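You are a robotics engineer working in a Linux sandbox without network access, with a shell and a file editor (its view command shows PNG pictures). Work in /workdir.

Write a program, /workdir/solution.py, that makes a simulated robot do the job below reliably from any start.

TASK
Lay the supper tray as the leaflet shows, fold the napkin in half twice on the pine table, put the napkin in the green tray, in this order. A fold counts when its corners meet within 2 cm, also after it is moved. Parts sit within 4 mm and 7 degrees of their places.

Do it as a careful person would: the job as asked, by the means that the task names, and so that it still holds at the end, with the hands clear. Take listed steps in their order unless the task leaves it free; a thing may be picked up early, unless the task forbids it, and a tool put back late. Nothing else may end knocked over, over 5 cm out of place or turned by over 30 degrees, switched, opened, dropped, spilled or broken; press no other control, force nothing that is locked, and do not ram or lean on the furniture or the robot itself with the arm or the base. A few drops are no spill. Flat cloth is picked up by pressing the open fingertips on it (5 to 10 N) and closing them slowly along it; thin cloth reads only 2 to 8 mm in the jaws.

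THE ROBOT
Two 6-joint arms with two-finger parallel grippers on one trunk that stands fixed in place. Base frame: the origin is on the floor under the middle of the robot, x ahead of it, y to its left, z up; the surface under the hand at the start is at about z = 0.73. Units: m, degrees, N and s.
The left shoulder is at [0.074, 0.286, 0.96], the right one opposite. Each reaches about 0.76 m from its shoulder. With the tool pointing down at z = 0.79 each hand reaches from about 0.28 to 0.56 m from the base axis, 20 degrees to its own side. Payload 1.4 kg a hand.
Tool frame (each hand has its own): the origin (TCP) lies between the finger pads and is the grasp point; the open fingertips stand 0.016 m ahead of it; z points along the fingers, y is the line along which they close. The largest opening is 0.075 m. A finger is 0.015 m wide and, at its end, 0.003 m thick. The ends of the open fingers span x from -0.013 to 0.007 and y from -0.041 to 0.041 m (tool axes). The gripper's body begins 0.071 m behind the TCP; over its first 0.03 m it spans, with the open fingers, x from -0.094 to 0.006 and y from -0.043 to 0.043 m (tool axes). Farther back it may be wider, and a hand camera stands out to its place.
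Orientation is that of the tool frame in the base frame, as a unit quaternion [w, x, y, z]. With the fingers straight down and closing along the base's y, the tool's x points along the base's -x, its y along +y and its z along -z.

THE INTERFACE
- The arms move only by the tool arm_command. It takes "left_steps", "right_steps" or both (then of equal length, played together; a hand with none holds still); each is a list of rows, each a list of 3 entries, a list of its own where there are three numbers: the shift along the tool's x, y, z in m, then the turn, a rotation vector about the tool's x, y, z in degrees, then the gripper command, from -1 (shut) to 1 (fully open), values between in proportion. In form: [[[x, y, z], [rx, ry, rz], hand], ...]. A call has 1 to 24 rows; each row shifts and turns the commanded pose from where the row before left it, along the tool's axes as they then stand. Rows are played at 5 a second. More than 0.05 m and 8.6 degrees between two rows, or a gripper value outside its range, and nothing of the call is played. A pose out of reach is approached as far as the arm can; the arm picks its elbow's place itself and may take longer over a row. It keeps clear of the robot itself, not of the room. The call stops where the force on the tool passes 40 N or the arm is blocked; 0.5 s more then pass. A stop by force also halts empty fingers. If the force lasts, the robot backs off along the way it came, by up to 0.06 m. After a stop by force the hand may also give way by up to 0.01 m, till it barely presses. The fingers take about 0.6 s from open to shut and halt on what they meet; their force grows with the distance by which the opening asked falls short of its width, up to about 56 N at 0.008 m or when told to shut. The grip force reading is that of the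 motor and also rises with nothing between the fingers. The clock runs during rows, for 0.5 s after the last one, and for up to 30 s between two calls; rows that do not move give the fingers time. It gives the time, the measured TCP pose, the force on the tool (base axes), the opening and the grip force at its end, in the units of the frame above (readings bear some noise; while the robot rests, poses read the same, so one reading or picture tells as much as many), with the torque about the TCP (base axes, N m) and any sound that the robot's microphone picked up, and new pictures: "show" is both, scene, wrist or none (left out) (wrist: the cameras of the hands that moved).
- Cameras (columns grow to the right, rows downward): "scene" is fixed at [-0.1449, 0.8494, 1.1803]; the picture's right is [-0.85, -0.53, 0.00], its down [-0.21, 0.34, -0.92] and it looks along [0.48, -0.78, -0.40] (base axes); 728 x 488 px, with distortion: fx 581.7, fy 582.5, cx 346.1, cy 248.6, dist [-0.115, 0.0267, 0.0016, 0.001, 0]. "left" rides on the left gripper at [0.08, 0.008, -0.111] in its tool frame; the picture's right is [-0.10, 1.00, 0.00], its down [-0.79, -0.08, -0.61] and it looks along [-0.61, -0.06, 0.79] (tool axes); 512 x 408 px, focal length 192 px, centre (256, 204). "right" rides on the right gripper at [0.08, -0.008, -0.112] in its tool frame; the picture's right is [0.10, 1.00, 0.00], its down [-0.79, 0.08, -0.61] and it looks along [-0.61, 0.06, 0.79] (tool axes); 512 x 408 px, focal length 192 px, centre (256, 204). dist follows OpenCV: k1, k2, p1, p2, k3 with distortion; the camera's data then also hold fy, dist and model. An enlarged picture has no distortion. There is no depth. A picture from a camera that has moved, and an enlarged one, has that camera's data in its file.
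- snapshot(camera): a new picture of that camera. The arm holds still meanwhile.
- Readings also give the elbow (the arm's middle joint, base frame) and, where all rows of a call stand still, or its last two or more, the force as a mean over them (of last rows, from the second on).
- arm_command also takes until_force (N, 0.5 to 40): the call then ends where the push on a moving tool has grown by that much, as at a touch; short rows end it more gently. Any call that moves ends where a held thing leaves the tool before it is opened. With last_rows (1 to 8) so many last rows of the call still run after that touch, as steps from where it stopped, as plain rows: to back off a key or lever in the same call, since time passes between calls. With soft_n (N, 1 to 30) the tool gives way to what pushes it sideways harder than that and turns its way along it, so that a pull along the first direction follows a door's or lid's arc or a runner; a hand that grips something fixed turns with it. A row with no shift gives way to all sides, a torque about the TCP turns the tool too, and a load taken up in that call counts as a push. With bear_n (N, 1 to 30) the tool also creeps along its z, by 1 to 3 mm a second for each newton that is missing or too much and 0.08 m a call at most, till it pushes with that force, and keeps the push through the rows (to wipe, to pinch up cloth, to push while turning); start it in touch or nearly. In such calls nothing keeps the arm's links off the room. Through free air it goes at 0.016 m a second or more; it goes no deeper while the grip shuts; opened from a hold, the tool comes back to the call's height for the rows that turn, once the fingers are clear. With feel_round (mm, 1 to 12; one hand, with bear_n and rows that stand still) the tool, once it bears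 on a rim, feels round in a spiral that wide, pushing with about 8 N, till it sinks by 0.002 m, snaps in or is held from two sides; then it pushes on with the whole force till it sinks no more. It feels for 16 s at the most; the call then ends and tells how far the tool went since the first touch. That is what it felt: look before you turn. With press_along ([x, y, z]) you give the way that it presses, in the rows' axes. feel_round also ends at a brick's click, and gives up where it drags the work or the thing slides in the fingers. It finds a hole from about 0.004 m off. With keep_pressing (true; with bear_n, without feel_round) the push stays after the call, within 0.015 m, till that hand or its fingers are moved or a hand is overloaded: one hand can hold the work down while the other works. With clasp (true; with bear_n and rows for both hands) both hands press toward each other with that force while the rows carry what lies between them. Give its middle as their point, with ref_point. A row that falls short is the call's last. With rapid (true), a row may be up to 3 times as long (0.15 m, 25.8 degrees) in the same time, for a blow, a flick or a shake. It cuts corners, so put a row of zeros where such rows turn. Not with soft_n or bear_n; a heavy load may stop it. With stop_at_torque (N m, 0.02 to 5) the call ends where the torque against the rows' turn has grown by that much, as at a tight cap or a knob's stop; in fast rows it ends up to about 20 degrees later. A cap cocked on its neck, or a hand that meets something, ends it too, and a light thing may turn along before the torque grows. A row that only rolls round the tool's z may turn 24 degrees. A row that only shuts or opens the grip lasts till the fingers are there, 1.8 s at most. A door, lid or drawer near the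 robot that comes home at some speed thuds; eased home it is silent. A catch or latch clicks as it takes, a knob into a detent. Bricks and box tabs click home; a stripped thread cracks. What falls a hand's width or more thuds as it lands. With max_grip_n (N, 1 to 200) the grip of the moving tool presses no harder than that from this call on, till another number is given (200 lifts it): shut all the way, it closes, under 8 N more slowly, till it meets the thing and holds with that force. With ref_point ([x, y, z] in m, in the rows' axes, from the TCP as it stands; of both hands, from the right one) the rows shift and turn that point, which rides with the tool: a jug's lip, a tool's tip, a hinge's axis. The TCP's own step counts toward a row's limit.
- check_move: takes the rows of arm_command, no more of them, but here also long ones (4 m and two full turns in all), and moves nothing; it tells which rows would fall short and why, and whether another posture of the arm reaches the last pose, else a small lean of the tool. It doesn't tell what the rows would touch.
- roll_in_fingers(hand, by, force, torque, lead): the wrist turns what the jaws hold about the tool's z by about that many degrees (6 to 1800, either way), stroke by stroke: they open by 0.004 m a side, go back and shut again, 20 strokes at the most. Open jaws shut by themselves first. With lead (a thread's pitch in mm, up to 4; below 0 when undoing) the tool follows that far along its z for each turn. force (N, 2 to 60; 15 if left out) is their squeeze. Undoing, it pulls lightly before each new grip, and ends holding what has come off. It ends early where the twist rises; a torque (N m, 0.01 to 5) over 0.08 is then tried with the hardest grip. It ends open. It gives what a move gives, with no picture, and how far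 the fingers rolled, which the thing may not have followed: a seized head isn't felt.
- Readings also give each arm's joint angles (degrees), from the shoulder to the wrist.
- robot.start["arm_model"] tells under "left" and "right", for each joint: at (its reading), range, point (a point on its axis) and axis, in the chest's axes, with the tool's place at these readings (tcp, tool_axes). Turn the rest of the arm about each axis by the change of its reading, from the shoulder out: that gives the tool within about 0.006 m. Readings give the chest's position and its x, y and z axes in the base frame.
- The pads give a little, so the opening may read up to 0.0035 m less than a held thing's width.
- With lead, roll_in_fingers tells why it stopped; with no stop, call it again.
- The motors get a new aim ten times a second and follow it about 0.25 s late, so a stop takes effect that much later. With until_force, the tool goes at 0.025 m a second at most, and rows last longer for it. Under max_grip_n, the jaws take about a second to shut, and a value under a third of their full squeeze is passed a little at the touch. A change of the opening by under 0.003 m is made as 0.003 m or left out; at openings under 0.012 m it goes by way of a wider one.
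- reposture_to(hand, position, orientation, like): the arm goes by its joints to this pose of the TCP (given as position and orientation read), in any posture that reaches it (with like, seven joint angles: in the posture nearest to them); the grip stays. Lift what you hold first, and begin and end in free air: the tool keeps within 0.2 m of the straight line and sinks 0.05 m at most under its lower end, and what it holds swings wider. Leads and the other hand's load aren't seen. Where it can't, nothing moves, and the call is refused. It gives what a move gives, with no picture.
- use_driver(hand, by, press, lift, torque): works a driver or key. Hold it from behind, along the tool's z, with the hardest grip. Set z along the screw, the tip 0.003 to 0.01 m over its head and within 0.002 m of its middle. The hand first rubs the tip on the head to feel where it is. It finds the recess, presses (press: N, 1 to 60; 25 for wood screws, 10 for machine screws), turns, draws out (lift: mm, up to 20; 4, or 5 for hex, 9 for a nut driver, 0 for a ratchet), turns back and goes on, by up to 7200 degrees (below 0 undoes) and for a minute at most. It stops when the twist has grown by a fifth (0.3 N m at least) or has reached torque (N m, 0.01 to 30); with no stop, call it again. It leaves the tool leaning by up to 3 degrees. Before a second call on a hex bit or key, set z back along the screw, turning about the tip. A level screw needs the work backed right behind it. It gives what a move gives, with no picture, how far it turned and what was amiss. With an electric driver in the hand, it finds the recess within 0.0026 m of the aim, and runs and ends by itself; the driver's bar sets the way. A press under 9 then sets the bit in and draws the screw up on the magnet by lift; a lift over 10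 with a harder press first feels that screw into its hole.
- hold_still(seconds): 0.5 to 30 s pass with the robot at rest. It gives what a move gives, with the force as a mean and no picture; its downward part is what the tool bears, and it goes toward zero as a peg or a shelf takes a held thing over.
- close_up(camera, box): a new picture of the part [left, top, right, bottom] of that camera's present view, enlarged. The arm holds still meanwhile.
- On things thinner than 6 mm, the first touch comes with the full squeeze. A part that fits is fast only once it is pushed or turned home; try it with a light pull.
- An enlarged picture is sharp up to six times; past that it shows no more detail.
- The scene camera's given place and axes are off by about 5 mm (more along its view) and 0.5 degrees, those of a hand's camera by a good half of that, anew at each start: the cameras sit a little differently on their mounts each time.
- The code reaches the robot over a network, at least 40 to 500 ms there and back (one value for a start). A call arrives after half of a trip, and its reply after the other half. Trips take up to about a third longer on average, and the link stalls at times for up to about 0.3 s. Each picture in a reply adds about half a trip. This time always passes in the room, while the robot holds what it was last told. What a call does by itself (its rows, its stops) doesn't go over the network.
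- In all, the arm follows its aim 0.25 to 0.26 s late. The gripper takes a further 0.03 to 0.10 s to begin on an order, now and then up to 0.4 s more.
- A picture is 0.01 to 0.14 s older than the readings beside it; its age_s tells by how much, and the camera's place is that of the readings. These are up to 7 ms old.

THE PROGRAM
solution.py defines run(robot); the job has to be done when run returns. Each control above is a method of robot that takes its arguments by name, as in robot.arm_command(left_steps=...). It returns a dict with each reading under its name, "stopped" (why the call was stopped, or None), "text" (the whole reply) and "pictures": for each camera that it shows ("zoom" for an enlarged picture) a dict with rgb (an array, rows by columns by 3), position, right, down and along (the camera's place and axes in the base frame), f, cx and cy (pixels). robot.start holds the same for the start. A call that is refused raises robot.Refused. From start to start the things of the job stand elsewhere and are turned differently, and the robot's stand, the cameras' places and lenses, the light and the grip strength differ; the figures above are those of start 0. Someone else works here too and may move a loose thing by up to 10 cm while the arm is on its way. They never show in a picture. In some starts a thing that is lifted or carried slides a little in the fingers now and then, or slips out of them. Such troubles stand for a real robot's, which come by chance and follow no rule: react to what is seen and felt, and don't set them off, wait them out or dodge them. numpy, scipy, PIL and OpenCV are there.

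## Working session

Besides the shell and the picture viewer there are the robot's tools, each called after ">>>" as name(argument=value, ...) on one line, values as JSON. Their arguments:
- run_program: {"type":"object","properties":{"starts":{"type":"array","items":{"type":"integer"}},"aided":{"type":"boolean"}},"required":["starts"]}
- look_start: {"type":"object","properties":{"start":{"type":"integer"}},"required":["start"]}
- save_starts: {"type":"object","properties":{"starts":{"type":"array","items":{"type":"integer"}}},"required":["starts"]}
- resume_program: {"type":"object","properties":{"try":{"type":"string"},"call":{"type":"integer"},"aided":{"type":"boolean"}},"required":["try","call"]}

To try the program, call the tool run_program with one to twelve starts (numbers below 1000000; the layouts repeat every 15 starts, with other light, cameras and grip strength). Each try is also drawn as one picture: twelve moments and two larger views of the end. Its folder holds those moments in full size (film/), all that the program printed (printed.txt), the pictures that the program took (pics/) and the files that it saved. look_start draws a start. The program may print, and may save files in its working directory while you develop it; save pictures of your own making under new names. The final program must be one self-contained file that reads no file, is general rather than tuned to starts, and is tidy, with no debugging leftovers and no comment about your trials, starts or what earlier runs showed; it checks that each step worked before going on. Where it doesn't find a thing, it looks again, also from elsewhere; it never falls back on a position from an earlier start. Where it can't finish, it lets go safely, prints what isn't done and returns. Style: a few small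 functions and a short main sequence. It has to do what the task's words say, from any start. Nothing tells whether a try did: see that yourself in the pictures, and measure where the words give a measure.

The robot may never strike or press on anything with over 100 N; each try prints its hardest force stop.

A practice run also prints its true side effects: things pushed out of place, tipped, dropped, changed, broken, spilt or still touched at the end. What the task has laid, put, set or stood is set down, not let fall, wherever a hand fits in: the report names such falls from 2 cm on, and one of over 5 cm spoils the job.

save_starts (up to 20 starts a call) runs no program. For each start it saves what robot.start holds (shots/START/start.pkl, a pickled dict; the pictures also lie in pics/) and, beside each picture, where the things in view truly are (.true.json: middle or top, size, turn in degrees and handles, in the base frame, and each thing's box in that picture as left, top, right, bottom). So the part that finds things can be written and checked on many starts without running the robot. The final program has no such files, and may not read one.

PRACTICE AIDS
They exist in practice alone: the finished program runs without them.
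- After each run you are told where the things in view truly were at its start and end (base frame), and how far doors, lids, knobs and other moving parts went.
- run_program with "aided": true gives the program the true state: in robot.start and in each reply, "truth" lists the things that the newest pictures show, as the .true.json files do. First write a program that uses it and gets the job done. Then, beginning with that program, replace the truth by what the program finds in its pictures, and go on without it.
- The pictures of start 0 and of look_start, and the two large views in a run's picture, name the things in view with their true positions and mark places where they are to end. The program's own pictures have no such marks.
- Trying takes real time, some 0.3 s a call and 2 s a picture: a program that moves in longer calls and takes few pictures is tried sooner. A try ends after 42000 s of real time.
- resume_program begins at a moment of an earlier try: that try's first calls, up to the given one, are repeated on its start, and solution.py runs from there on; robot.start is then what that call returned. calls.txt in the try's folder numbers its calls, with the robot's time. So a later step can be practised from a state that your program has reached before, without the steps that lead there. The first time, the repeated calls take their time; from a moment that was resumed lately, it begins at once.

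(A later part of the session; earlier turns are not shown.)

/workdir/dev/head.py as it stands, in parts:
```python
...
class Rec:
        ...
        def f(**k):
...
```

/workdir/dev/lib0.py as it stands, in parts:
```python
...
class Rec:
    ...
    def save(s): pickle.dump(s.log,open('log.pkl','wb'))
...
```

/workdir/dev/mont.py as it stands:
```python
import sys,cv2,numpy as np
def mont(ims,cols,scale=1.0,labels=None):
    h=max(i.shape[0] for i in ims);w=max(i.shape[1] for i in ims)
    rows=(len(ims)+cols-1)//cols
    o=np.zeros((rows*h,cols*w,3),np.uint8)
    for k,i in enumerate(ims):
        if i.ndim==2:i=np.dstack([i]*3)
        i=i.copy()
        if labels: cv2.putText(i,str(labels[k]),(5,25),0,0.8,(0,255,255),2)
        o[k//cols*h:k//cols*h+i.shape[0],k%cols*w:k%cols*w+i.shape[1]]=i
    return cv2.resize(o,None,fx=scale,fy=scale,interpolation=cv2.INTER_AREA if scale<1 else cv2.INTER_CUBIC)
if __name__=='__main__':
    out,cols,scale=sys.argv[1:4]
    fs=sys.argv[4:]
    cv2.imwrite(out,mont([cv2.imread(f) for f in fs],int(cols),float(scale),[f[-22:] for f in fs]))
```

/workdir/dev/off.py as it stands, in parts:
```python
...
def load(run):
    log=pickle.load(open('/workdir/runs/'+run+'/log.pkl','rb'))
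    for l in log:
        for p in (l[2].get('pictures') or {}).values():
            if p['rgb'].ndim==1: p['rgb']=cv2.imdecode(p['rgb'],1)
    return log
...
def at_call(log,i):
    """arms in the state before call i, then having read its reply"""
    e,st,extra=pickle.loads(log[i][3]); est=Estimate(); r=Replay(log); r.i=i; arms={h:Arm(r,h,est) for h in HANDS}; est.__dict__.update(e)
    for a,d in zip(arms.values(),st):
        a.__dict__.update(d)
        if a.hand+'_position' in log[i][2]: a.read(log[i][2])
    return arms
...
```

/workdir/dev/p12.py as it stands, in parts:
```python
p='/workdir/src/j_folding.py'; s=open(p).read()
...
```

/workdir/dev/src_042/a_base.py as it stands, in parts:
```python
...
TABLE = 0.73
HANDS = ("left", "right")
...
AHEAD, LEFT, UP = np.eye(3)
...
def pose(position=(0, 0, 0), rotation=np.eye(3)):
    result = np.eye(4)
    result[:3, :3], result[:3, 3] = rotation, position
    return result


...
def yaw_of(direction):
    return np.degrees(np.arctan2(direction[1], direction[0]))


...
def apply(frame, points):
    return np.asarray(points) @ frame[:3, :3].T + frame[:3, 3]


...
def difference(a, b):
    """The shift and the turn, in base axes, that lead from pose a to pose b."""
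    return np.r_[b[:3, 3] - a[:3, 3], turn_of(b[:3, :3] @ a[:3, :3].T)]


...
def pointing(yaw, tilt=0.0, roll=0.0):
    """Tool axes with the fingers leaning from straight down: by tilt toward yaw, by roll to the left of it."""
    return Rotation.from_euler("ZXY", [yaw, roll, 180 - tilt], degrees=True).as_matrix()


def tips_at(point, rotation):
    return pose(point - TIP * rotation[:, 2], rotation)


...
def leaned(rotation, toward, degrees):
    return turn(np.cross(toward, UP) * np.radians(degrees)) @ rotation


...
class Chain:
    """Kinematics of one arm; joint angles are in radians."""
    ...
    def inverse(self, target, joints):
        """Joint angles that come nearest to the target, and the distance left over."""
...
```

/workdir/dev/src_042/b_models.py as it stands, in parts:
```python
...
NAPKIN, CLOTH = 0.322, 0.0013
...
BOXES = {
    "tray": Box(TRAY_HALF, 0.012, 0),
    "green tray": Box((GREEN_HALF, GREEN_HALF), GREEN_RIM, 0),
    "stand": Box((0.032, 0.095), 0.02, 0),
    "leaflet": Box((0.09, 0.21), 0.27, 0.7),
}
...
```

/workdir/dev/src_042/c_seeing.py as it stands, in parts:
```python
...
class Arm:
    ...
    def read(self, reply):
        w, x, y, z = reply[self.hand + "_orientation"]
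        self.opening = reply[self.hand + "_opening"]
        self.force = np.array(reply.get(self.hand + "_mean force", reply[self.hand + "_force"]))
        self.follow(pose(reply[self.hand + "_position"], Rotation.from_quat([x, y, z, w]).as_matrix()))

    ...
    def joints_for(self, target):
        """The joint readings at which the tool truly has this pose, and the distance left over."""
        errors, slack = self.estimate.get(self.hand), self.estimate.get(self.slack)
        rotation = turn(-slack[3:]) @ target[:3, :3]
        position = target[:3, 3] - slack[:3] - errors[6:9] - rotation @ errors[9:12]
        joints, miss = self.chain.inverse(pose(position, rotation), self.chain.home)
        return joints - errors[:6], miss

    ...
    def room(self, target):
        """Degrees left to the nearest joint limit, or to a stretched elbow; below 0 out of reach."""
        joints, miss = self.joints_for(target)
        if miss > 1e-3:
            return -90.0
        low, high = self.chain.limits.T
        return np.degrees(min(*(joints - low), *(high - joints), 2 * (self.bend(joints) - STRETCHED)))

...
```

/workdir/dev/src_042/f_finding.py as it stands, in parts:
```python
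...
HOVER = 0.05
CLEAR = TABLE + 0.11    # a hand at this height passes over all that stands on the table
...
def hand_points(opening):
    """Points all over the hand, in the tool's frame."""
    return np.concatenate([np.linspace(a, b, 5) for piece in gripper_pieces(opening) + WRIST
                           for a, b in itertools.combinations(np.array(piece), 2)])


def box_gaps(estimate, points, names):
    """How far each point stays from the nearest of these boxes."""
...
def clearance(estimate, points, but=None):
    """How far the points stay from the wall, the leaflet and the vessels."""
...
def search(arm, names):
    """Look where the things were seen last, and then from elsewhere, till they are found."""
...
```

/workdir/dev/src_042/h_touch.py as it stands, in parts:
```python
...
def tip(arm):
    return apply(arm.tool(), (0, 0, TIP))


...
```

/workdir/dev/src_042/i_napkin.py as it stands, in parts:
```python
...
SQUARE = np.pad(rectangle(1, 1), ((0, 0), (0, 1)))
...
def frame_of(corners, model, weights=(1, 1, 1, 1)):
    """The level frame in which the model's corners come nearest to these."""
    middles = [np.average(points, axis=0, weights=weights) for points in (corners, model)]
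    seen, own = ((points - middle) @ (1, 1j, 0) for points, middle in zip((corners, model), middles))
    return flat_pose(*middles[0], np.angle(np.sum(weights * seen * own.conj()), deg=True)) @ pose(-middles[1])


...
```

```bash
cd /workdir/dev; cat > t92.py <<'E'
from off import *
import re
rows=[]
for d in sorted(glob.glob('/workdir/runs/03[68]_start*')+glob.glob('/workdir/runs/042_start*')):
    run=d.split('/')[-1]; log=pickle.load(open(d+'/log.pkl','rb'))
    chains={h:Chain(log[0][2]['arm_model'][h],np.array(log[0][2]['chest position'])) for h in HANDS}
    for i,l in enumerate(log):
        if l[0]!='arm_command' or l[2]['stopped'] or 'until_force' in l[1] or l[3] is None: continue
        e,st,_=pickle.loads(l[3])
        for h,s in zip(HANDS,st):
            if h+'_steps' not in l[1]: continue
            c=chains[h]; aim=s['aim']   # aim is advanced before the call
            w,x,y,z=l[2][h+'_orientation']; rd=pose(l[2][h+'_position'],Rotation.from_quat([x,y,z,w]).as_matrix())
            qa=c.inverse(aim,s['joints'])[0]; qr=c.inverse(rd,s['joints'])[0]
            err=e['mean'][e['slots'][h]]
            rows.append((int(run[-3:]),i,h=='left',s['load'],np.degrees(qa[2]),np.degrees(qr[2]),*(difference(aim,rd)[:3]*1e3),err[6]*1e3,np.degrees(err[3]),np.degrees(qa[1]),np.degrees(qa[3])))
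R=np.array(rows); np.save('r92.npy',R)
bad=R[(R[:,3]==0)&((np.abs(R[:,4]-R[:,5])>4))]
print(len(R)); print('run call left load cmd_elbow read_elbow dx dy dz shiftx dq4 q2 q4'); print(np.round(bad).astype(int))
E
python3 t92.py
```

```text
8166
run call left load cmd_elbow read_elbow dx dy dz shiftx dq4 q2 q4
[[182 226   0   0  35  30   2   1  -1   0   0  71  58]
 [184 130   1   0  92 101 -22  16 -30   6   3  40  36]
 [184 147   1   0  93 103 -25  17 -25   7   3  40  35]
 [190 261   0   0  32  27   0  -5  -4 -10  -4  73  61]
 [199 129   1   0  92 103 -25  18 -30   6   3  40  36]
 [199 253   1   0  93 101 -23  12 -31   6   3  40  35]
 [205 190   1   0  28  23 -20   5 -46  -9  -3  78  37]
 [205 190   0   0  31  27 -22 -11 -43  -8  -3  72  55]
 [205 191   0   0  84  89  -7  -3  -8  -8  -3   8  76]
 [205 309   0   0  25  31   0   0   5  -8  -4  69  85]
 [205 338   1   0  34  30   6  -4  18  -8  -3  74  39]
 [214 255   0   0  42  47 -11  -2 -15  26   6  67  47]
 [216 246   1   0  26  19  -1  -2  -2 -17  -3  69  77]
 [216 261   1   0  35  28   5  -4   8 -17  -3  71  67]
 [216 263   1   0  34  24  -3  -3  -9 -17  -3  74  40]
 [220 119   1   0  50  45   8  -8  15  -8  -3  68  24]]
```

```bash
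cd /workdir/dev; cat > t93.py <<'E'
import numpy as np
R=np.load('r92.npy'); R=R[R[:,3]==0]
for lo,hi in((-30,-12),(-12,-5),(-5,5),(5,12),(12,40)):
    out=[]
    for a,b in((20,28),(28,32),(32,36),(36,40),(40,45),(45,55)):
        s=R[(R[:,9]>lo)&(R[:,9]<=hi)&(R[:,4]>a)&(R[:,4]<=b)]; d=s[:,5]-s[:,4]
        out.append('%d-%d: n%d %.1f [%.1f %.1f]'%(a,b,len(s),np.median(d),d.min(),d.max()) if len(s) else '%d-%d: -'%(a,b))
    print(lo,hi,' | '.join(out))
for L in range(15):
    s=R[R[:,0]%15==L]; print(L,[np.round(np.median(s[s[:,2]==h][:,9:11],axis=0)).astype(int).tolist() for h in(1,0)],[int(s[s[:,2]==h][:,4].min()) for h in (1,0)],end='; ')
E
python3 t93.py
```

```text
-30 -12 20-28: n2 -5.1 [-7.0 -3.3] | 28-32: n1 0.3 [0.3 0.3] | 32-36: n4 -5.3 [-9.7 0.3] | 36-40: n1 2.0 [2.0 2.0] | 40-45: n12 0.0 [-3.3 2.1] | 45-55: n28 -0.0 [-1.2 3.3]
-12 -5 20-28: n4 0.1 [-1.3 6.0] | 28-32: n8 -1.9 [-5.8 1.6] | 32-36: n12 -0.4 [-4.4 1.5] | 36-40: n21 0.1 [-3.8 3.0] | 40-45: n63 0.2 [-2.6 3.4] | 45-55: n115 -0.1 [-5.2 2.2]
-5 5 20-28: - | 28-32: n3 -0.0 [-1.3 1.7] | 32-36: n6 -0.8 [-4.9 1.3] | 36-40: n34 0.3 [-1.9 3.1] | 40-45: n100 -0.1 [-1.9 2.5] | 45-55: n160 0.1 [-2.0 2.4]
5 12 20-28: - | 28-32: - | 32-36: n1 0.1 [0.1 0.1] | 36-40: n14 0.4 [-1.5 2.7] | 40-45: n47 -0.0 [-2.9 1.7] | 45-55: n58 0.0 [-1.5 1.7]
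12 40 20-28: - | 28-32: - | 32-36: - | 36-40: n2 -0.7 [-2.0 0.7] | 40-45: n24 0.1 [-1.6 4.9] | 45-55: n117 0.0 [-2.0 1.9]
0 [[-5, -1], [-4, -2]] [41, 36]; 1 [[3, 1], [-2, -1]] [37, 29]; 2 [[-1, 1], [0, 0]] [38, 35]; 3 [[-1, 0], [1, -1]] [34, 51]; 4 [[7, 3], [26, 6]] [38, 39]; 5 [[-5, -3], [3, 0]] [26, 31]; 6 [[-17, -3], [21, 4]] [24, 42]; 7 [[6, 2], [2, 0]] [37, 31]; 8 [[9, 3], [-12, -4]] [47, 44]; 9 [[-9, -2], [9, 1]] [36, 35]; 10 [[-8, -3], [-10, -4]] [28, 24]; 11 [[-20, -5], [-2, -2]] [34, 59]; 12 [[7, 1], [12, 2]] [45, 39]; 13 [[9, 2], [2, 0]] [43, 50]; 14 [[2, 2], [4, 0]] [43, 35]; 
```

```bash
cd /workdir; for f in runs/03[68]_start*/out.txt runs/042_start*/out.txt; do grep -v "fit \|snapshot\|close_up\|napkin seen\|corners \[" $f | grep -B3 "out of reach" | grep -v "^--" | cut -c1-110 | sed "s/^/$(echo $f | sed 's/.*start//;s/\/.*//') /"; done | tail -64
```

```text
190 #143 t=157.4   l10 [0.631 0.016 0.728] F[-0.3, 2.2, 4.6] o=13.8 g=0 r10 [ 0.627 -0.216  0.742] F[1.5, 2.9, 8.5
190    drift ease [-2.5 10.6 -7.3][1.3 1.6 0.4] [-1.   5.7  3.4][0.6 0.5 0. ]
190 #144 t=159.1   l5 [0.61  0.024 0.75 ] F[-1.2, 2.1, -0.6] o=19.8 g=0 r5 [ 0.606 -0.221  0.768] F[3.1, 0.0, -0.9
190 Trying again: a pose is out of reach
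201    find green tray [ 0.602  0.486  0.248 -8.   ]
201    NOTE spread [-81. -38.  -3.] gain 153 slack 177 [0, 3] 
201    reaching left 0 -4.09
201 Trying again: the napkin is out of reach
205 #189 t=192.2   l10 [0.634 0.01  0.73 ] F[0.5, 0.7, 8.1] o=13.8 g=0 r10 [ 0.622 -0.212  0.742] F[-3.9, 0.9, 5.5
205    drift ease [ 1.1  6.1 -4. ][1.1 0.5 0.3] [-3.  11.3  3.4][1.  0.4 0.4]
205 #190 t=194.2   l5 [0.611 0.016 0.744] F[1.6, -1.2, -0.9] o=19.9 g=0 r5 [ 0.601 -0.222  0.759] F[-2.1, -0.4, 1.
205 Trying again: a pose is out of reach
214 #251 t=365.8 {'show': 'wrist'}  r15 [0.548 0.011 0.802] F[-3.5, -3.0, -0.8] o=51.9 g=0
214    NOTE ends [-261.   17.]
214 #252 t=368.0   r6 [0.543 0.008 0.864] F[4.7, 3.0, 0.6] o=51.9 g=0
214 Trying again: a pose is out of reach
216 #257 t=394.8   l6 [0.628 0.1   0.718] F[-2.8, 1.0, 3.7] o=14.1 g=0 r6 [ 0.445 -0.186  0.753] F[-1.1, 1.4, 6.7]
216    drift ease [-17.1   1.4 -19.2][1.7 4.  0. ] [1.5 9.8 1.6][ 1.7  0.  -0. ]
216 #258 t=396.9   l6 [0.622 0.099 0.768] F[-1.6, 0.4, -0.6] o=20.1 g=0 r6 [ 0.445 -0.184  0.808] F[0.0, 0.3, -0.9
216 Trying again: a pose is out of reach
219   napkin creased [[0.679, -0.29, 0.731], [0.688, -0.292, 0.733], [0.687, -0.287, 0.734], [0.676, -0.283, 0.731
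219 #265 t=319.8   r13 [ 0.329 -0.334  0.948] F[2.4, -1.1, 0.0] o=14.5 g=0
219    reaching left 0 -4.09
219 Trying again: the napkin is out of reach
220 #335 t=506.2   l6 [ 0.572 -0.13   0.753] F[-3.5, 3.4, 3.8] o=39.8 g=0
220    drift press [-0.   1.8 -3.9][ 0.7  0.3 -0.3]
220 #336 t=508.1   l6 [ 0.574 -0.132  0.811] F[0.5, -0.3, -1.0] o=40.1 g=0
220 Trying again: a pose is out of reach
229    reaching right 0 1
229    reaching right 0 1
229 #319 t=440.1   l6 [0.544 0.133 0.811] F[0.0, 0.8, -0.9] o=19.9 g=0 r6 [ 0.571 -0.133  0.822] F[-1.4, -0.5, 0.2
229 Trying again: a pose is out of reach
```

```bash
cd /workdir; for f in runs/038_start*/out.txt runs/042_start*/out.txt; do s=$(echo $f | sed 's/.*start//;s/\/.*//'); echo "$s L$((s%15)) take: $(grep -B1 'NOTE more' $f | grep reaching | awk '{printf "%s/%s ",$3,$4}') more $(grep 'NOTE more' $f | awk '{printf "%s ",$3}') strip $(grep 'NOTE strip \[' $f | tail -1 | cut -c14-) scoop $(grep -A3 'napkin FOLD1' $f | grep reaching | awk '{printf "%s/%s ",$3,$4}') minease $(grep 'reaching' $f | awk '$4<0.5{printf "%s%s ",substr($2,1,1),$4}')"; done
```

```text
196 L1 take: 0/1 0/1 0/1 0/1 0/1 0/1  more 8 8 8 8 8 8  strip  [ 0.207 -0.128] 2 scoop 0/1  minease 
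197 L2 take: 1/0.92  more 8  strip  [ 0.2   -0.134] 6 scoop 0/1  minease 
198 L3 take: 0/1  more 8  strip  [ 0.208 -0.128] 2 scoop 0/1  minease 
199 L4 take:  more  strip  [ 0.197 -0.138] 11 scoop 3/1  minease 
200 L5 take: 5/0.31  more 4  strip  [ 0.208 -0.138] 11 scoop 3/1  minease l0.31 
201 L6 take: 3/1  more 8  strip  [ 0.2   -0.134] 6 scoop 0/1  minease l-4.09 
203 L8 take: 0/1  more 8  strip  [ 0.207 -0.128] 2 scoop 0/1  minease 
204 L9 take:  more  strip  scoop  minease 
205 L10 take: 2/1  more 8  strip  [ 0.186 -0.136] 12 scoop 1/1  minease r0.45 r0.42 
207 L12 take: 0/1  more 8  strip  [ 0.205 -0.13 ] 1 scoop 0/1  minease 
208 L13 take: 0/1  more 8  strip  [ 0.207 -0.128] 2 scoop 0/1  minease 
209 L14 take: 0/1  more 8  strip  [ 0.195 -0.132] 6 scoop 0/1  minease 
210 L0 take: 1/1  more 8  strip  [ 0.206 -0.136] 6 scoop 0/1  minease 
211 L1 take: 0/1  more 8  strip  [ 0.207 -0.128] 1 scoop 0/1  minease 
212 L2 take: 1/1  more 8  strip  [ 0.2   -0.134] 6 scoop 0/1  minease 
213 L3 take: 0/1  more 8  strip  [ 0.208 -0.128] 2 scoop 0/1  minease 
214 L4 take:  more  strip  [ 0.196 -0.136] 11 scoop 1/0.77 1/0.96 2/1  minease 
216 L6 take: 4/1  more 4  strip  [ 0.202 -0.138] 6 scoop 0/1  minease 
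218 L8 take: 0/1  more 8  strip  [ 0.206 -0.128] 1 scoop 0/1  minease 
219 L9 take: 4/0.69  more 4  strip  [ 0.208 -0.144] 11 scoop 0/0.9  minease l-4.09 
220 L10 take: 3/1 3/1  more 8 8  strip  [ 0.186 -0.136] 12 scoop 0/1  minease 
223 L13 take: 0/1  more 8  strip  [ 0.208 -0.128] 2 scoop 0/1  minease 
227 L2 take: 1/1  more 8  strip  [ 0.2   -0.134] 6 scoop 0/1  minease 
229 L4 take: 2/1  more 8  strip  [ 0.197 -0.14 ] 11 scoop 0/1  minease 
```

```bash
cd /workdir/dev; cat > t94.py <<'E'
from off import *
import re,ast
VERB[0]=False
for run,call in(('042_start219',265),('038_start200',None)):
    log=load(run); txt=open('/workdir/runs/'+run+'/out.txt').read()
    m=re.search(r'corners (\[\[.*?\]\]) .*\n.*\n  napkin FOLD2',txt); c=np.c_[np.array(ast.literal_eval(m[1]))/1e3,[TABLE]*4]
    call=call or int(re.findall(r'^#(\d+)',txt[:txt.index('NOTE more')],re.M)[-1])
    arm=at_call(log,call)['left']; edge=frame_of(c,SQUARE*(.48,.51,0)*NAPKIN/2)@pose(NAPKIN/4*LEFT); print(run,edge[:3,3],yaw_of(edge[:3,0]),c[:,:2].tolist())
    for dx in(0,-.015):
      for lean in(58,52,45):
        out=[]
        for tilt in range(20,51,5):
            axes=edge[:3,:3]@leaned(pointing(0,tilt),-LEFT,lean); r=[];g=[]
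            for y,z in((-.03,.02),(0,.02),(0,.02+HOVER)):
                t=tips_at(apply(edge,(dx,y,z)),axes); hand=hand_points(.04); body=apply(t,hand[hand[:,2]<-.03])
                r.append(arm.room(t)); g.append(min(clearance(arm.estimate,body),box_gaps(arm.estimate,body,BOXES).min(),body[:,2].min()-TABLE))
            q=np.degrees(arm.joints_for(t)[0])
            out.append('%d: r%d g%d e%d'%(tilt,min(r),min(g)*1e3,q[2]))
        print(dx,lean,' | '.join(out))
print(HOVER,CLEAR)
E
python3 t94.py
```

```text
042_start219 [ 0.587  -0.1543  0.73  ] 11.441702174046593 [[0.675, -0.129], [0.503, -0.167], [0.542, -0.339], [0.692, -0.298]]
0 58 20: r-90 g12 e44 | 25: r0 g4 e52 | 30: r24 g-3 e58 | 35: r33 g-11 e62 | 40: r34 g-20 e65 | 45: r34 g-29 e67 | 50: r34 g-40 e69
0 52 20: r-90 g15 e32 | 25: r-90 g6 e44 | 30: r1 g-2 e52 | 35: r22 g-10 e57 | 40: r33 g-18 e61 | 45: r34 g-29 e63 | 50: r34 g-37 e65
0 45 20: r-90 g13 e21 | 25: r-90 g4 e27 | 30: r-90 g-4 e40 | 35: r-90 g-11 e48 | 40: r8 g-17 e53 | 45: r20 g-28 e57 | 50: r27 g-37 e59
-0.015 58 20: r0 g9 e52 | 25: r27 g-2 e58 | 30: r34 g-13 e63 | 35: r36 g-20 e67 | 40: r37 g-28 e70 | 45: r37 g-37 e72 | 50: r37 g-44 e73
-0.015 52 20: r-90 g6 e44 | 25: r5 g-1 e52 | 30: r27 g-9 e58 | 35: r36 g-19 e62 | 40: r37 g-29 e66 | 45: r37 g-37 e68 | 50: r37 g-42 e69
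-0.015 45 20: r-90 g8 e24 | 25: r-90 g-2 e40 | 30: r-90 g-11 e49 | 35: r16 g-20 e54 | 40: r29 g-28 e59 | 45: r36 g-36 e62 | 50: r36 g-41 e64
038_start200 [ 0.5937 -0.1389  0.73  ] 5.526527745447462 [[0.683, -0.123], [0.507, -0.153], [0.529, -0.304], [0.687, -0.296]]
0 58 20: r-90 g12 e28 | 25: r-90 g10 e43 | 30: r6 g9 e51 | 35: r28 g4 e58 | 40: r33 g-4 e62 | 45: r35 g-10 e66 | 50: r35 g-22 e68
0 52 20: r-90 g20 e44 | 25: r-90 g19 e33 | 30: r-90 g10 e45 | 35: r12 g2 e52 | 40: r30 g-5 e58 | 45: r35 g-12 e62 | 50: r35 g-21 e65
0 45 20: r-90 g28 e16 | 25: r-90 g21 e28 | 30: r-90 g12 e32 | 35: r-90 g3 e43 | 40: r5 g-5 e51 | 45: r23 g-13 e56 | 50: r33 g-21 e60
-0.015 58 20: r-90 g12 e42 | 25: r10 g10 e52 | 30: r33 g7 e59 | 35: r35 g0 e64 | 40: r37 g-11 e68 | 45: r38 g-20 e71 | 50: r38 g-28 e73
-0.015 52 20: r-90 g20 e31 | 25: r-90 g17 e45 | 30: r17 g7 e53 | 35: r35 g-3 e59 | 40: r37 g-13 e64 | 45: r38 g-21 e67 | 50: r38 g-28 e70
-0.015 45 20: r-90 g23 e16 | 25: r-90 g12 e30 | 30: r-90 g3 e44 | 35: r13 g-5 e52 | 40: r31 g-14 e58 | 45: r37 g-22 e62 | 50: r38 g-29 e65
0.05 0.84
```

```bash
cd /workdir/dev; cat > t95.py <<'E'
import glob,re,ast,numpy as np,sys
for g in sys.argv[1:]:
  for d in sorted(glob.glob('/workdir/runs/%s_start*'%g)):
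    t=open(d+'/out.txt').read(); s=int(d.split('start')[-1])
    for m in re.finditer(r'napkin gathered (\[\[.*\]\])',t):
        before=re.findall(r'side (?:left|right) (\S+) (\S+)',t[:m.start()])[-2:]
        rest=t[m.end():]; h=re.search(r'HELD (.*)',rest)[1]; p=re.search(r'napkin pinched (\[\[.*\]\])',rest); after=re.findall(r'side (?:left|right) (\S+) (\S+)',rest[p.end():])[:2]
        c=np.array(ast.literal_eval(p[1]))*1e3; g_=np.array(ast.literal_eval(m[1]))*1e3
        nxt=re.search(r'napkin (gathered|FOLD1|smoothed) (\[\[.*\]\])',rest); f=np.array(ast.literal_eval(nxt[2]))*1e3
        u=(f[1]-f[0])/np.linalg.norm(f[1]-f[0]); R=np.array([[u[1],-u[0]],[u[0],u[1]]])
        res='c2 %s c3 %s'%((R@(f[2]-f[1])[:2]).round().astype(int),(R@(f[3]-f[0])[:2]).round().astype(int)) if nxt[1]=='FOLD1' else 'REJECT'
        L=lambda c:'%d/%d'%(np.linalg.norm(c[1]-c[2]),np.linalg.norm(c[0]-c[3]))
        print(s,'L%d'%(s%15),'len',*[int(b)-int(a) for a,b in before],'g',L(g_),'p',L(c),h.replace(' ',''),'seen',*['%s,%s'%a for a in after],res)
E
python3 t95.py 036 038 042
```

```text
180 L0 len 322 320 g 289/289 p 289/283 [2.1,2.1][5.6,4.9] seen -147,145 -143,140 c2 [-3  8] c3 [-2  7]
181 L1 len 320 322 g 290/286 p 286/283 [1.6,1.6][7.3,6.9] seen -146,143 -144,141 c2 [-5  5] c3 [-5  8]
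182 L2 len 319 324 g 292/283 p 286/280 [1.7,2.0][8.2,5.2] seen -146,138 -147,140 c2 [-10   8] c3 [-5 11]
184 L4 len 329 325 g 290/287 p 284/279 [1.9,1.9][7.5,6.1] seen -154,139 -148,138 c2 [-7  7] c3 [-5 15]
185 L5 len 318 321 g 290/290 p 288/281 [1.9,1.6][7.4,9.6] seen -144,138 -144,136 c2 [-3  5] c3 [-5  9]
186 L6 len 322 316 g 288/279 p 284/278 [2.0,1.8][6.5,10.3] seen -143,137 -146,138 c2 [0 4] c3 [-3  6]
187 L7 len 322 320 g 289/294 p 287/281 [1.7,1.7][7.2,5.1] seen -147,144 -144,138 c2 [-2  0] c3 [-8  7]
188 L8 len 320 322 g 289/290 p 280/281 [1.9,1.9][8.8,7.0] seen -154,126 -145,139 REJECTTraceback (most recent call last):
  File "/workdir/dev/t95.py", line 9, in <module>
    nxt=re.search(r'napkin (gathered|FOLD1|smoothed) (\[\[.*\]\])',rest); f=np.array(ast.literal_eval(nxt[2]))*1e3
                                                                                                      ~~~^^^
TypeError: 'NoneType' object is not subscriptable
```

```bash
cd /workdir/dev; sed -i 's/; f=np.array(ast.literal_eval(nxt\[2\]))\*1e3/; nxt=nxt or (0,"smoothed",p[1]); f=np.array(ast.literal_eval(nxt[2]))*1e3/' t95.py; python3 t95.py 036 038 042 | tail -n +9
```

```text
188 L8 len 314 319 g 285/289 p 289/281 [0.0,1.9][8.6,7.1] seen -149,142 -145,138 REJECT
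189 L9 len 316 322 g 286/291 p 287/281 [1.9,1.9][8.6,3.6] seen -146,138 -143,138 c2 [-3  4] c3 [-6 11]
190 L10 len 320 321 g 287/293 p 283/276 [1.6,1.6][5.7,7.6] seen -117,150 -138,132 c2 [-38  26] c3 [ 1 29]
191 L11 len 324 323 g 291/292 p 288/283 [1.8,1.8][8.0,5.6] seen -144,142 -145,140 c2 [-5  5] c3 [-7  8]
196 L1 len 324 319 g 288/287 p 286/281 [1.7,2.0][7.5,9.5] seen -144,146 -144,140 REJECT
196 L1 len 320 313 g 287/279 p 284/281 [1.7,1.7][6.6,10.5] seen -144,144 -144,140 c2 [-3  4] c3 [-4  7]
197 L2 len 319 321 g 285/286 p 283/278 [1.7,1.7][10.3,11.4] seen -146,140 -146,140 c2 [0 1] c3 [-39   7]
198 L3 len 321 319 g 289/285 p 286/282 [1.7,1.7][8.8,8.2] seen -143,143 -144,141 REJECT
198 L3 len 320 313 g 290/281 p 287/279 [1.7,1.7][8.7,11.3] seen -144,142 -143,140 c2 [-3  5] c3 [-18  29]
199 L4 len 326 322 g 286/290 p 278/281 [1.7,2.0][8.8,8.2] seen -149,141 -147,139 c2 [-17  32] c3 [ 0 41]
200 L5 len 319 320 g 295/287 p 285/282 [1.6,1.8][12.9,8.6] seen -143,137 -143,137 REJECT
200 L5 len 312 314 g 290/289 p 289/280 [1.6,1.6][12.4,9.3] seen -145,139 -140,138 c2 [-7  7] c3 [-6  9]
201 L6 len 319 310 g 288/276 p 284/252 [1.8,2.1][7.8,11.6] seen -142,137 -130,138 c2 [2 1] c3 [-15   1]
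203 L8 len 318 322 g 291/290 p 286/281 [2.0,1.6][11.0,12.4] seen -143,141 -143,138 c2 [-4  6] c3 [-6  9]
205 L10 len 318 323 g 286/293 p 269/279 [1.9,1.6][11.6,12.2] seen -84,132 -144,132 REJECT
205 L10 len 312 312 g 283/274 p 285/275 [1.6,1.8][5.6,8.7] seen -72,133 -141,132 c2 [-3  6] c3 [-9  7]
207 L12 len 318 322 g 287/288 p 286/281 [1.8,1.8][6.4,9.4] seen -147,145 -145,141 c2 [-2  6] c3 [-5  7]
208 L13 len 316 322 g 288/293 p 287/283 [1.6,2.0][10.9,9.0] seen -145,143 -143,141 REJECT
208 L13 len 320 316 g 291/287 p 287/280 [1.6,1.6][10.8,11.8] seen -144,144 -144,139 c2 [-4  5] c3 [-4 10]
209 L14 len 324 321 g 289/290 p 287/281 [1.8,1.8][9.4,11.9] seen -147,146 -145,138 c2 [-5  6] c3 [-2  8]
210 L0 len 324 325 g 291/289 p 287/280 [1.7,1.7][10.7,13.2] seen -145,145 -141,142 c2 [-7  8] c3 [-2 11]
211 L1 len 322 320 g 288/290 p 286/279 [1.6,2.0][10.2,11.8] seen -145,143 -145,140 c2 [-3  7] c3 [-2  7]
212 L2 len 324 318 g 286/289 p 284/282 [1.7,1.7][13.1,10.8] seen -151,141 -145,142 c2 [-6  1] c3 [-1 13]
213 L3 len 320 318 g 290/286 p 283/278 [1.5,1.9][11.6,10.4] seen -144,141 -144,139 c2 [-7  7] c3 [-5  8]
214 L4 len 316 318 g 282/288 p 281/282 [2.0,1.7][6.9,13.6] seen -159,139 -145,136 c2 [-13  20] c3 [ 0 25]
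216 L6 len 319 310 g 290/266 p 286/237 [1.5,2.3][6.6,11.4] seen -65,135 -129,123 REJECT
216 L6 len 321 312 g 288/273 p 284/242 [1.9,1.9][9.4,5.8] seen -141,139 -127,132 REJECT
216 L6 len 311 322 g 276/286 p 284/265 [1.9,1.9][6.2,9.9] seen -137,138 -139,138 c2 [-4  9] c3 [-7 12]
218 L8 len 320 322 g 289/289 p 289/282 [1.8,1.8][11.8,10.2] seen -146,142 -145,139 c2 [-3  6] c3 [-1  7]
219 L9 len 321 321 g 288/287 p 285/281 [1.9,1.8][7.5,11.3] seen -144,142 -143,139 c2 [-2  6] c3 [-1  7]
220 L10 len 318 319 g 288/289 p 284/275 [1.9,1.7][9.5,9.4] seen -84,148 -137,130 REJECT
220 L10 len 315 315 g 288/289 p 285/271 [1.9,1.9][14.0,9.8] seen -89,135 -138,132 REJECT
220 L10 len 315 317 g 287/284 p 274/278 [1.9,1.7][7.8,10.8] seen -80,135 -142,137 c2 [-7 14] c3 [-8 30]
223 L13 len 317 321 g 287/287 p 285/282 [1.6,1.6][11.7,11.1] seen -144,142 -144,139 c2 [-4  6] c3 [-4  6]
227 L2 len 317 322 g 285/291 p 283/276 [1.8,1.8][12.5,11.1] seen -145,140 -148,141 c2 [-5  7] c3 [-6 10]
229 L4 len 320 326 g 287/294 p 282/280 [1.9,1.9][8.3,11.6] seen -152,142 -148,139 REJECT
229 L4 len 324 323 g 285/289 p 282/281 [1.8,1.7][9.7,12.1] seen -152,143 -147,141 c2 [-2  4] c3 [-4  8]
```

```bash
cd /workdir; for f in runs/036_start*/out.txt runs/038_start*/out.txt runs/042_start*/out.txt; do s=$(echo $f | sed 's/.*start//;s/\/.*//'); echo "L$((s%15)) $s $(grep -A3 'NOTE strip \[' $f | grep -o 'reaching.*\|l[0-9]* \[[^]]*\]\|r[0-9]* \[[^]]*\]' | head -4 | sed 's/reaching//' | tr '\n' ' ')"; done | sort -V
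```

```text
L0 180  left 0 0.92  right 0 0.76 l15 [0.542 0.166 0.796] r15 [ 0.528 -0.127  0.796] 
L0 210  left 0 0.96  right 0 0.79 l15 [0.539 0.165 0.799] r15 [ 0.528 -0.13   0.792] 
L1 181  left 0 1  right 0 0.95 l16 [0.526 0.149 0.805] r16 [ 0.532 -0.138  0.794] 
L1 196  left 0 1  right 0 0.94 l16 [0.526 0.149 0.8  ] r16 [ 0.533 -0.138  0.791] 
L1 211  left 0 1  right 0 1 l16 [0.527 0.152 0.802] r16 [ 0.525 -0.137  0.795] 
L2 182  left 0 1  right 0 1 l16 [0.462 0.121 0.8  ] r16 [ 0.508 -0.162  0.798] 
L2 197  left 0 1  right 0 1 l16 [0.458 0.121 0.797] r16 [ 0.499 -0.165  0.796] 
L2 212  left 0 1  right 0 1 l16 [0.464 0.116 0.798] r16 [ 0.494 -0.172  0.796] 
L2 227  left 0 1  right 0 1 l16 [0.464 0.121 0.801] r16 [ 0.501 -0.167  0.795] 
L3 198  left 0 1  right 0 1 l15 [0.478 0.179 0.798] r15 [ 0.469 -0.104  0.796] 
L3 213  left 0 1  right 0 1 l15 [0.481 0.18  0.798] r15 [ 0.474 -0.101  0.795] 
L4 184  left 2 1  right 3 1 l15 [0.567 0.142 0.793] r15 [ 0.572 -0.146  0.804] 
L4 199  left 2 0.82  right 3 1 l15 [0.573 0.147 0.785] r15 [ 0.573 -0.135  0.8  ] 
L4 214  left 2 1  right 4 1 l15 [0.572 0.144 0.797] r15 [ 0.577 -0.138  0.8  ] 
L4 229  left 0 1  right 2 0.85 l15 [0.549 0.129 0.797] r15 [ 0.571 -0.135  0.806] 
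L5 185  left 3 0.85  right 4 1 l15 [0.571 0.172 0.802] r15 [ 0.562 -0.135  0.794] 
L5 200  left 3 0.8  right 4 0.99 l15 [0.57  0.17  0.796] r15 [ 0.564 -0.132  0.798] 
L6 186  left 4 1  right 2 0.77 l16 [0.559 0.102 0.799] r16 [ 0.573 -0.193  0.796] 
L6 201  left 5 1  right 2 0.92 l16 [0.562 0.106 0.799] r16 [ 0.573 -0.195  0.799] 
L6 216  left 6 0.9  right 3 0.83 l16 [0.568 0.101 0.792] r16 [ 0.576 -0.197  0.796] 
L7 187  left 0 1  right 0 1 l15 [0.534 0.158 0.801] r15 [ 0.523 -0.124  0.796] 
L8 188  left 0 1  right 0 1 l15 [0.47  0.164 0.798] r15 [ 0.464 -0.13   0.793] 
L8 203  left 0 1  right 0 1 l15 [0.467 0.153 0.802] r15 [ 0.457 -0.136  0.794] 
L8 218  left 0 1  right 0 1 l15 [0.469 0.162 0.799] r15 [ 0.465 -0.127  0.796] 
L9 189  left 2 0.83  right 1 0.89 l15 [0.56  0.166 0.794] r15 [ 0.546 -0.127  0.795] 
L9 204 
L9 219  left 3 0.84  right 2 0.96 l15 [0.567 0.165 0.8  ] r15 [ 0.559 -0.129  0.801] 
L10 190  left 12 0.82  right 5 0.76 l15 [0.569 0.074 0.797] r15 [ 0.561 -0.224  0.794] 
L10 205  left 13 0.9  right 10 0.81 l14 [0.574 0.063 0.801] r14 [ 0.566 -0.238  0.794] 
L10 220  left 13 0.9  right 12 0.86 l15 [0.574 0.069 0.8  ] r15 [ 0.573 -0.23   0.791] 
L11 191  left 0 1  right 0 1 l15 [0.476 0.195 0.794] r15 [ 0.463 -0.101  0.794] 
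L12 207  left 3 1  right 0 1 l16 [0.537 0.042 0.805] r16 [ 0.522 -0.236  0.8  ] 
L13 208  left 0 1  right 0 1 l15 [0.489 0.179 0.804] r15 [ 0.486 -0.106  0.796] 
L13 223  left 0 1  right 0 1 l15 [0.476 0.177 0.803] r15 [ 0.486 -0.106  0.797] 
L14 194 
L14 209  left 2 1  right 0 1 l15 [0.543 0.077 0.8  ] r15 [ 0.529 -0.213  0.797] 
```

```bash
cd /workdir/dev; grep -n "side \|^#2[2-7]" ../runs/042_start220/out.txt | awk -F: '$1>480 && $1<640' | grep -i "wrist\|side" | cut -c1-140 | head -30; cat show2.py
```

```text
489:#224 t=282.9 {'show': 'wrist'}  l15 [0.574 0.069 0.8  ] F[0.5, -0.4, 1.4] o=52.8 g=0 r15 [ 0.573 -0.23   0.791] F[-0.4, 0.2, 0.7] o=54.7
493:   side left -164 154
494:   side right -160 159
504:#230 t=293.4 {'show': 'wrist'}  l3 [0.567 0.074 0.752] F[-0.1, 0.0, 0.7] o=1.9 g=43 r3 [ 0.577 -0.228  0.752] F[1.5, -0.9, 0.2] o=1.7 g=
508:   side left -84 148
510:   side right -137 130
521:#237 t=306.9 {'show': 'wrist'}  l13 [0.367 0.065 1.025] F[0.4, -0.2, -0.2] o=74.9 g=0 r13 [ 0.362 -0.246  1.019] F[-1.1, 0.2, -1.3] o=74
532:#238 t=312.7 {'show': 'wrist'}  l16 [0.627 0.052 0.797] F[1.1, 0.6, 0.3] o=14.2 g=0 r16 [ 0.492 -0.209  0.807] F[0.1, -0.2, 0.0] o=13.7 
540:#243 t=323.6 {'show': 'wrist'}  l12 [0.37  0.065 1.021] F[-0.1, -0.2, 0.2] o=74.6 g=0 r12 [ 0.366 -0.244  1.022] F[-0.7, 0.5, -0.4] o=74
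550:#244 t=328.6 {'show': 'wrist'}  l17 [0.444 0.059 0.794] F[-0.2, 0.6, 0.7] o=13.9 g=0 r17 [ 0.659 -0.227  0.784] F[-1.2, 0.3, 1.0] o=13.7
559:#249 t=339.2 {'show': 'wrist'}  l14 [0.367 0.064 1.02 ] F[0.2, 0.2, -0.4] o=74.9 g=0 r14 [ 0.366 -0.245  1.02 ] F[0.0, 0.9, -0.5] o=74.4
570:#250 t=344.0 {'show': 'wrist'}  l14 [0.57  0.069 0.795] F[0.5, -0.9, -0.2] o=53.0 g=0 r14 [ 0.572 -0.234  0.799] F[0.6, 0.1, 0.1] o=53.5
574:   side left -161 154
575:   side right -158 157
585:#256 t=354.5 {'show': 'wrist'}  l3 [0.567 0.073 0.756] F[0.9, -0.1, 0.4] o=1.9 g=58 r3 [ 0.571 -0.231  0.753] F[-3.5, -0.1, -0.1] o=1.9 
589:   side left -89 135
592:   side right -138 132
603:#263 t=367.8 {'show': 'wrist'}  l13 [0.366 0.064 1.027] F[0.2, 0.1, -1.1] o=74.9 g=0 r13 [ 0.36  -0.246  1.021] F[-1.3, -1.1, -1.1] o=74
615:#264 t=373.3 {'show': 'wrist'}  l15 [0.605 0.06  0.797] F[0.3, 0.3, -0.2] o=13.7 g=0 r15 [ 0.478 -0.223  0.81 ] F[-0.3, 0.7, -0.2] o=13.
623:#269 t=383.7 {'show': 'wrist'}  l12 [0.366 0.065 1.024] F[0.1, 0.3, -0.3] o=74.9 g=0 r12 [ 0.364 -0.245  1.024] F[1.1, 0.3, 0.6] o=74.9 
634:#270 t=388.6 {'show': 'wrist'}  l14 [0.577 0.062 0.802] F[-0.5, -0.2, 1.1] o=53.0 g=0 r14 [ 0.554 -0.238  0.802] F[-0.4, 0.4, 0.0] o=53.
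637:   side left -161 154
638:   side right -158 159
import sys,pickle,cv2
from mont import mont
# show2.py cols scale run:i,j,a-b[cam] ...
ims=[];lab=[]
for a in sys.argv[3:]:
    run,idx=a.split(':'); log=pickle.load(open('/workdir/runs/'+run.replace('_','_start')+'/log.pkl','rb'))
    for t in idx.split(','):
        cam=t[-1] if t[-1].isalpha() else ''; t=t.rstrip('lrs'); lo,hi=(t.split('-')*2)[:2]
        for i in range(int(lo),min(int(hi)+1,len(log))):
            for c,p in (log[i][2].get('pictures') or {}).items():
                c=log[i][1].get('camera',c)
                if cam and c[0]!=cam: continue
                im=p['rgb']; im=(cv2.imdecode(im,1) if im.ndim==1 else im)[...,::-1]
                f=min(512/im.shape[1],408/im.shape[0])
                if f<1: im=cv2.resize(im,None,fx=f,fy=f,interpolation=cv2.INTER_AREA)
                ims.append(im);lab.append(f'{run.split("_")[1]}:{i}{c[0]}')
cv2.imwrite('/workdir/dev/m1.jpg',mont(ims,int(sys.argv[1]),float(sys.argv[2]),lab))
```

```bash
cd /workdir/dev; python3 show2.py 4 0.9 042_220:224,230,256,276 042_218:215 042_216:220; cat > t96.py <<'E'
from off import *
VERB[0]=False
for run,call in(('042_start220',224),('042_start216',214)):
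  log=load(run); arms=at_call(log,call)
  for h,arm in arms.items():
    spot=tip(arm)-HOVER*UP
    for yaw in(90,82,74):
        out=[]
        for tilt in range(5,46,5):
            r=[];g=[]
            for z in(0,HOVER):
                t=tips_at(spot+z*UP,pointing(-arm.side*yaw,tilt)); hand=hand_points(.053); body=apply(t,hand[hand[:,2]<-.03])
                q,miss=arm.joints_for(t); r.append(arm.room(t)); g.append(min(clearance(arm.estimate,body),box_gaps(arm.estimate,body,BOXES).min(),body[:,2].min()-TABLE))
            out.append('%d: r%d g%d e%d q4 %d q6 %d'%(tilt,min(r),min(g)*1e3,*np.degrees(q[[2,3,5]])))
        print(run[-3:],h,yaw,' | '.join(out[::2]))
E
python3 t96.py
```

```text
220 left 90 5: r-90 g32 e15 q4 444 q6 -62 | 15: r-90 g29 e66 q4 408 q6 -64 | 25: r-90 g25 e116 q4 363 q6 -65 | 35: r-90 g20 e25 q4 69 q6 -66 | 45: r16 g19 e33 q4 60 q6 -67
220 left 82 5: r-90 g32 e15 q4 442 q6 -54 | 15: r-90 g29 e65 q4 407 q6 -55 | 25: r-90 g25 e15 q4 103 q6 -56 | 35: r19 g16 e34 q4 58 q6 -57 | 45: r44 g10 e51 q4 43 q6 -56
220 left 74 5: r-90 g32 e15 q4 441 q6 -46 | 15: r-90 g29 e64 q4 406 q6 -47 | 25: r-90 g25 e44 q4 63 q6 -48 | 35: r40 g16 e46 q4 47 q6 -48 | 45: r49 g-6 e62 q4 31 q6 -46
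220 right 90 5: r-90 g54 e149 q4 331 q6 -78 | 15: r-90 g51 e16 q4 88 q6 -81 | 25: r3 g47 e26 q4 79 q6 -84 | 35: r8 g38 e29 q4 78 q6 -88 | 45: r2 g12 e26 q4 80 q6 -92
220 right 82 5: r-90 g54 e104 q4 385 q6 -70 | 15: r-1 g51 e24 q4 79 q6 -73 | 25: r18 g47 e39 q4 69 q6 -75 | 35: r23 g38 e46 q4 64 q6 -78 | 45: r27 g12 e50 q4 60 q6 -80
220 right 74 5: r-90 g54 e76 q4 407 q6 -62 | 15: r9 g51 e29 q4 74 q6 -65 | 25: r26 g47 e47 q4 61 q6 -67 | 35: r34 g38 e57 q4 53 q6 -68 | 45: r42 g12 e64 q4 45 q6 -69
216 left 90 5: r-90 g28 e42 q4 427 q6 -66 | 15: r-90 g25 e97 q4 386 q6 -68 | 25: r-90 g21 e16 q4 168 q6 -70 | 35: r2 g12 e26 q4 70 q6 -72 | 45: r27 g-5 e40 q4 60 q6 -73
216 left 82 5: r-90 g28 e44 q4 425 q6 -58 | 15: r-90 g25 e95 q4 386 q6 -60 | 25: r-90 g21 e16 q4 76 q6 -61 | 35: r31 g12 e44 q4 56 q6 -62 | 45: r43 g-13 e56 q4 44 q6 -62
216 left 74 5: r-90 g28 e45 q4 424 q6 -50 | 15: r-90 g25 e124 q4 357 q6 -52 | 25: r16 g21 e33 q4 63 q6 -53 | 35: r41 g12 e54 q4 46 q6 -53 | 45: r48 g-13 e67 q4 32 q6 -51
216 right 90 5: r-11 g53 e36 q4 68 q6 -70 | 15: r16 g50 e45 q4 62 q6 -73 | 25: r29 g46 e51 q4 58 q6 -76 | 35: r31 g37 e54 q4 56 q6 -79 | 45: r31 g11 e54 q4 56 q6 -83
216 right 82 5: r-25 g53 e33 q4 69 q6 -62 | 15: r22 g50 e48 q4 59 q6 -65 | 25: r36 g46 e57 q4 51 q6 -67 | 35: r41 g37 e63 q4 46 q6 -70 | 45: r45 g11 e67 q4 41 q6 -72
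216 right 74 5: r-45 g53 e28 q4 71 q6 -54 | 15: r27 g50 e50 q4 56 q6 -57 | 25: r42 g46 e62 q4 45 q6 -58 | 35: r50 g37 e71 q4 37 q6 -60 | 45: r47 g11 e78 q4 29 q6 -61
```

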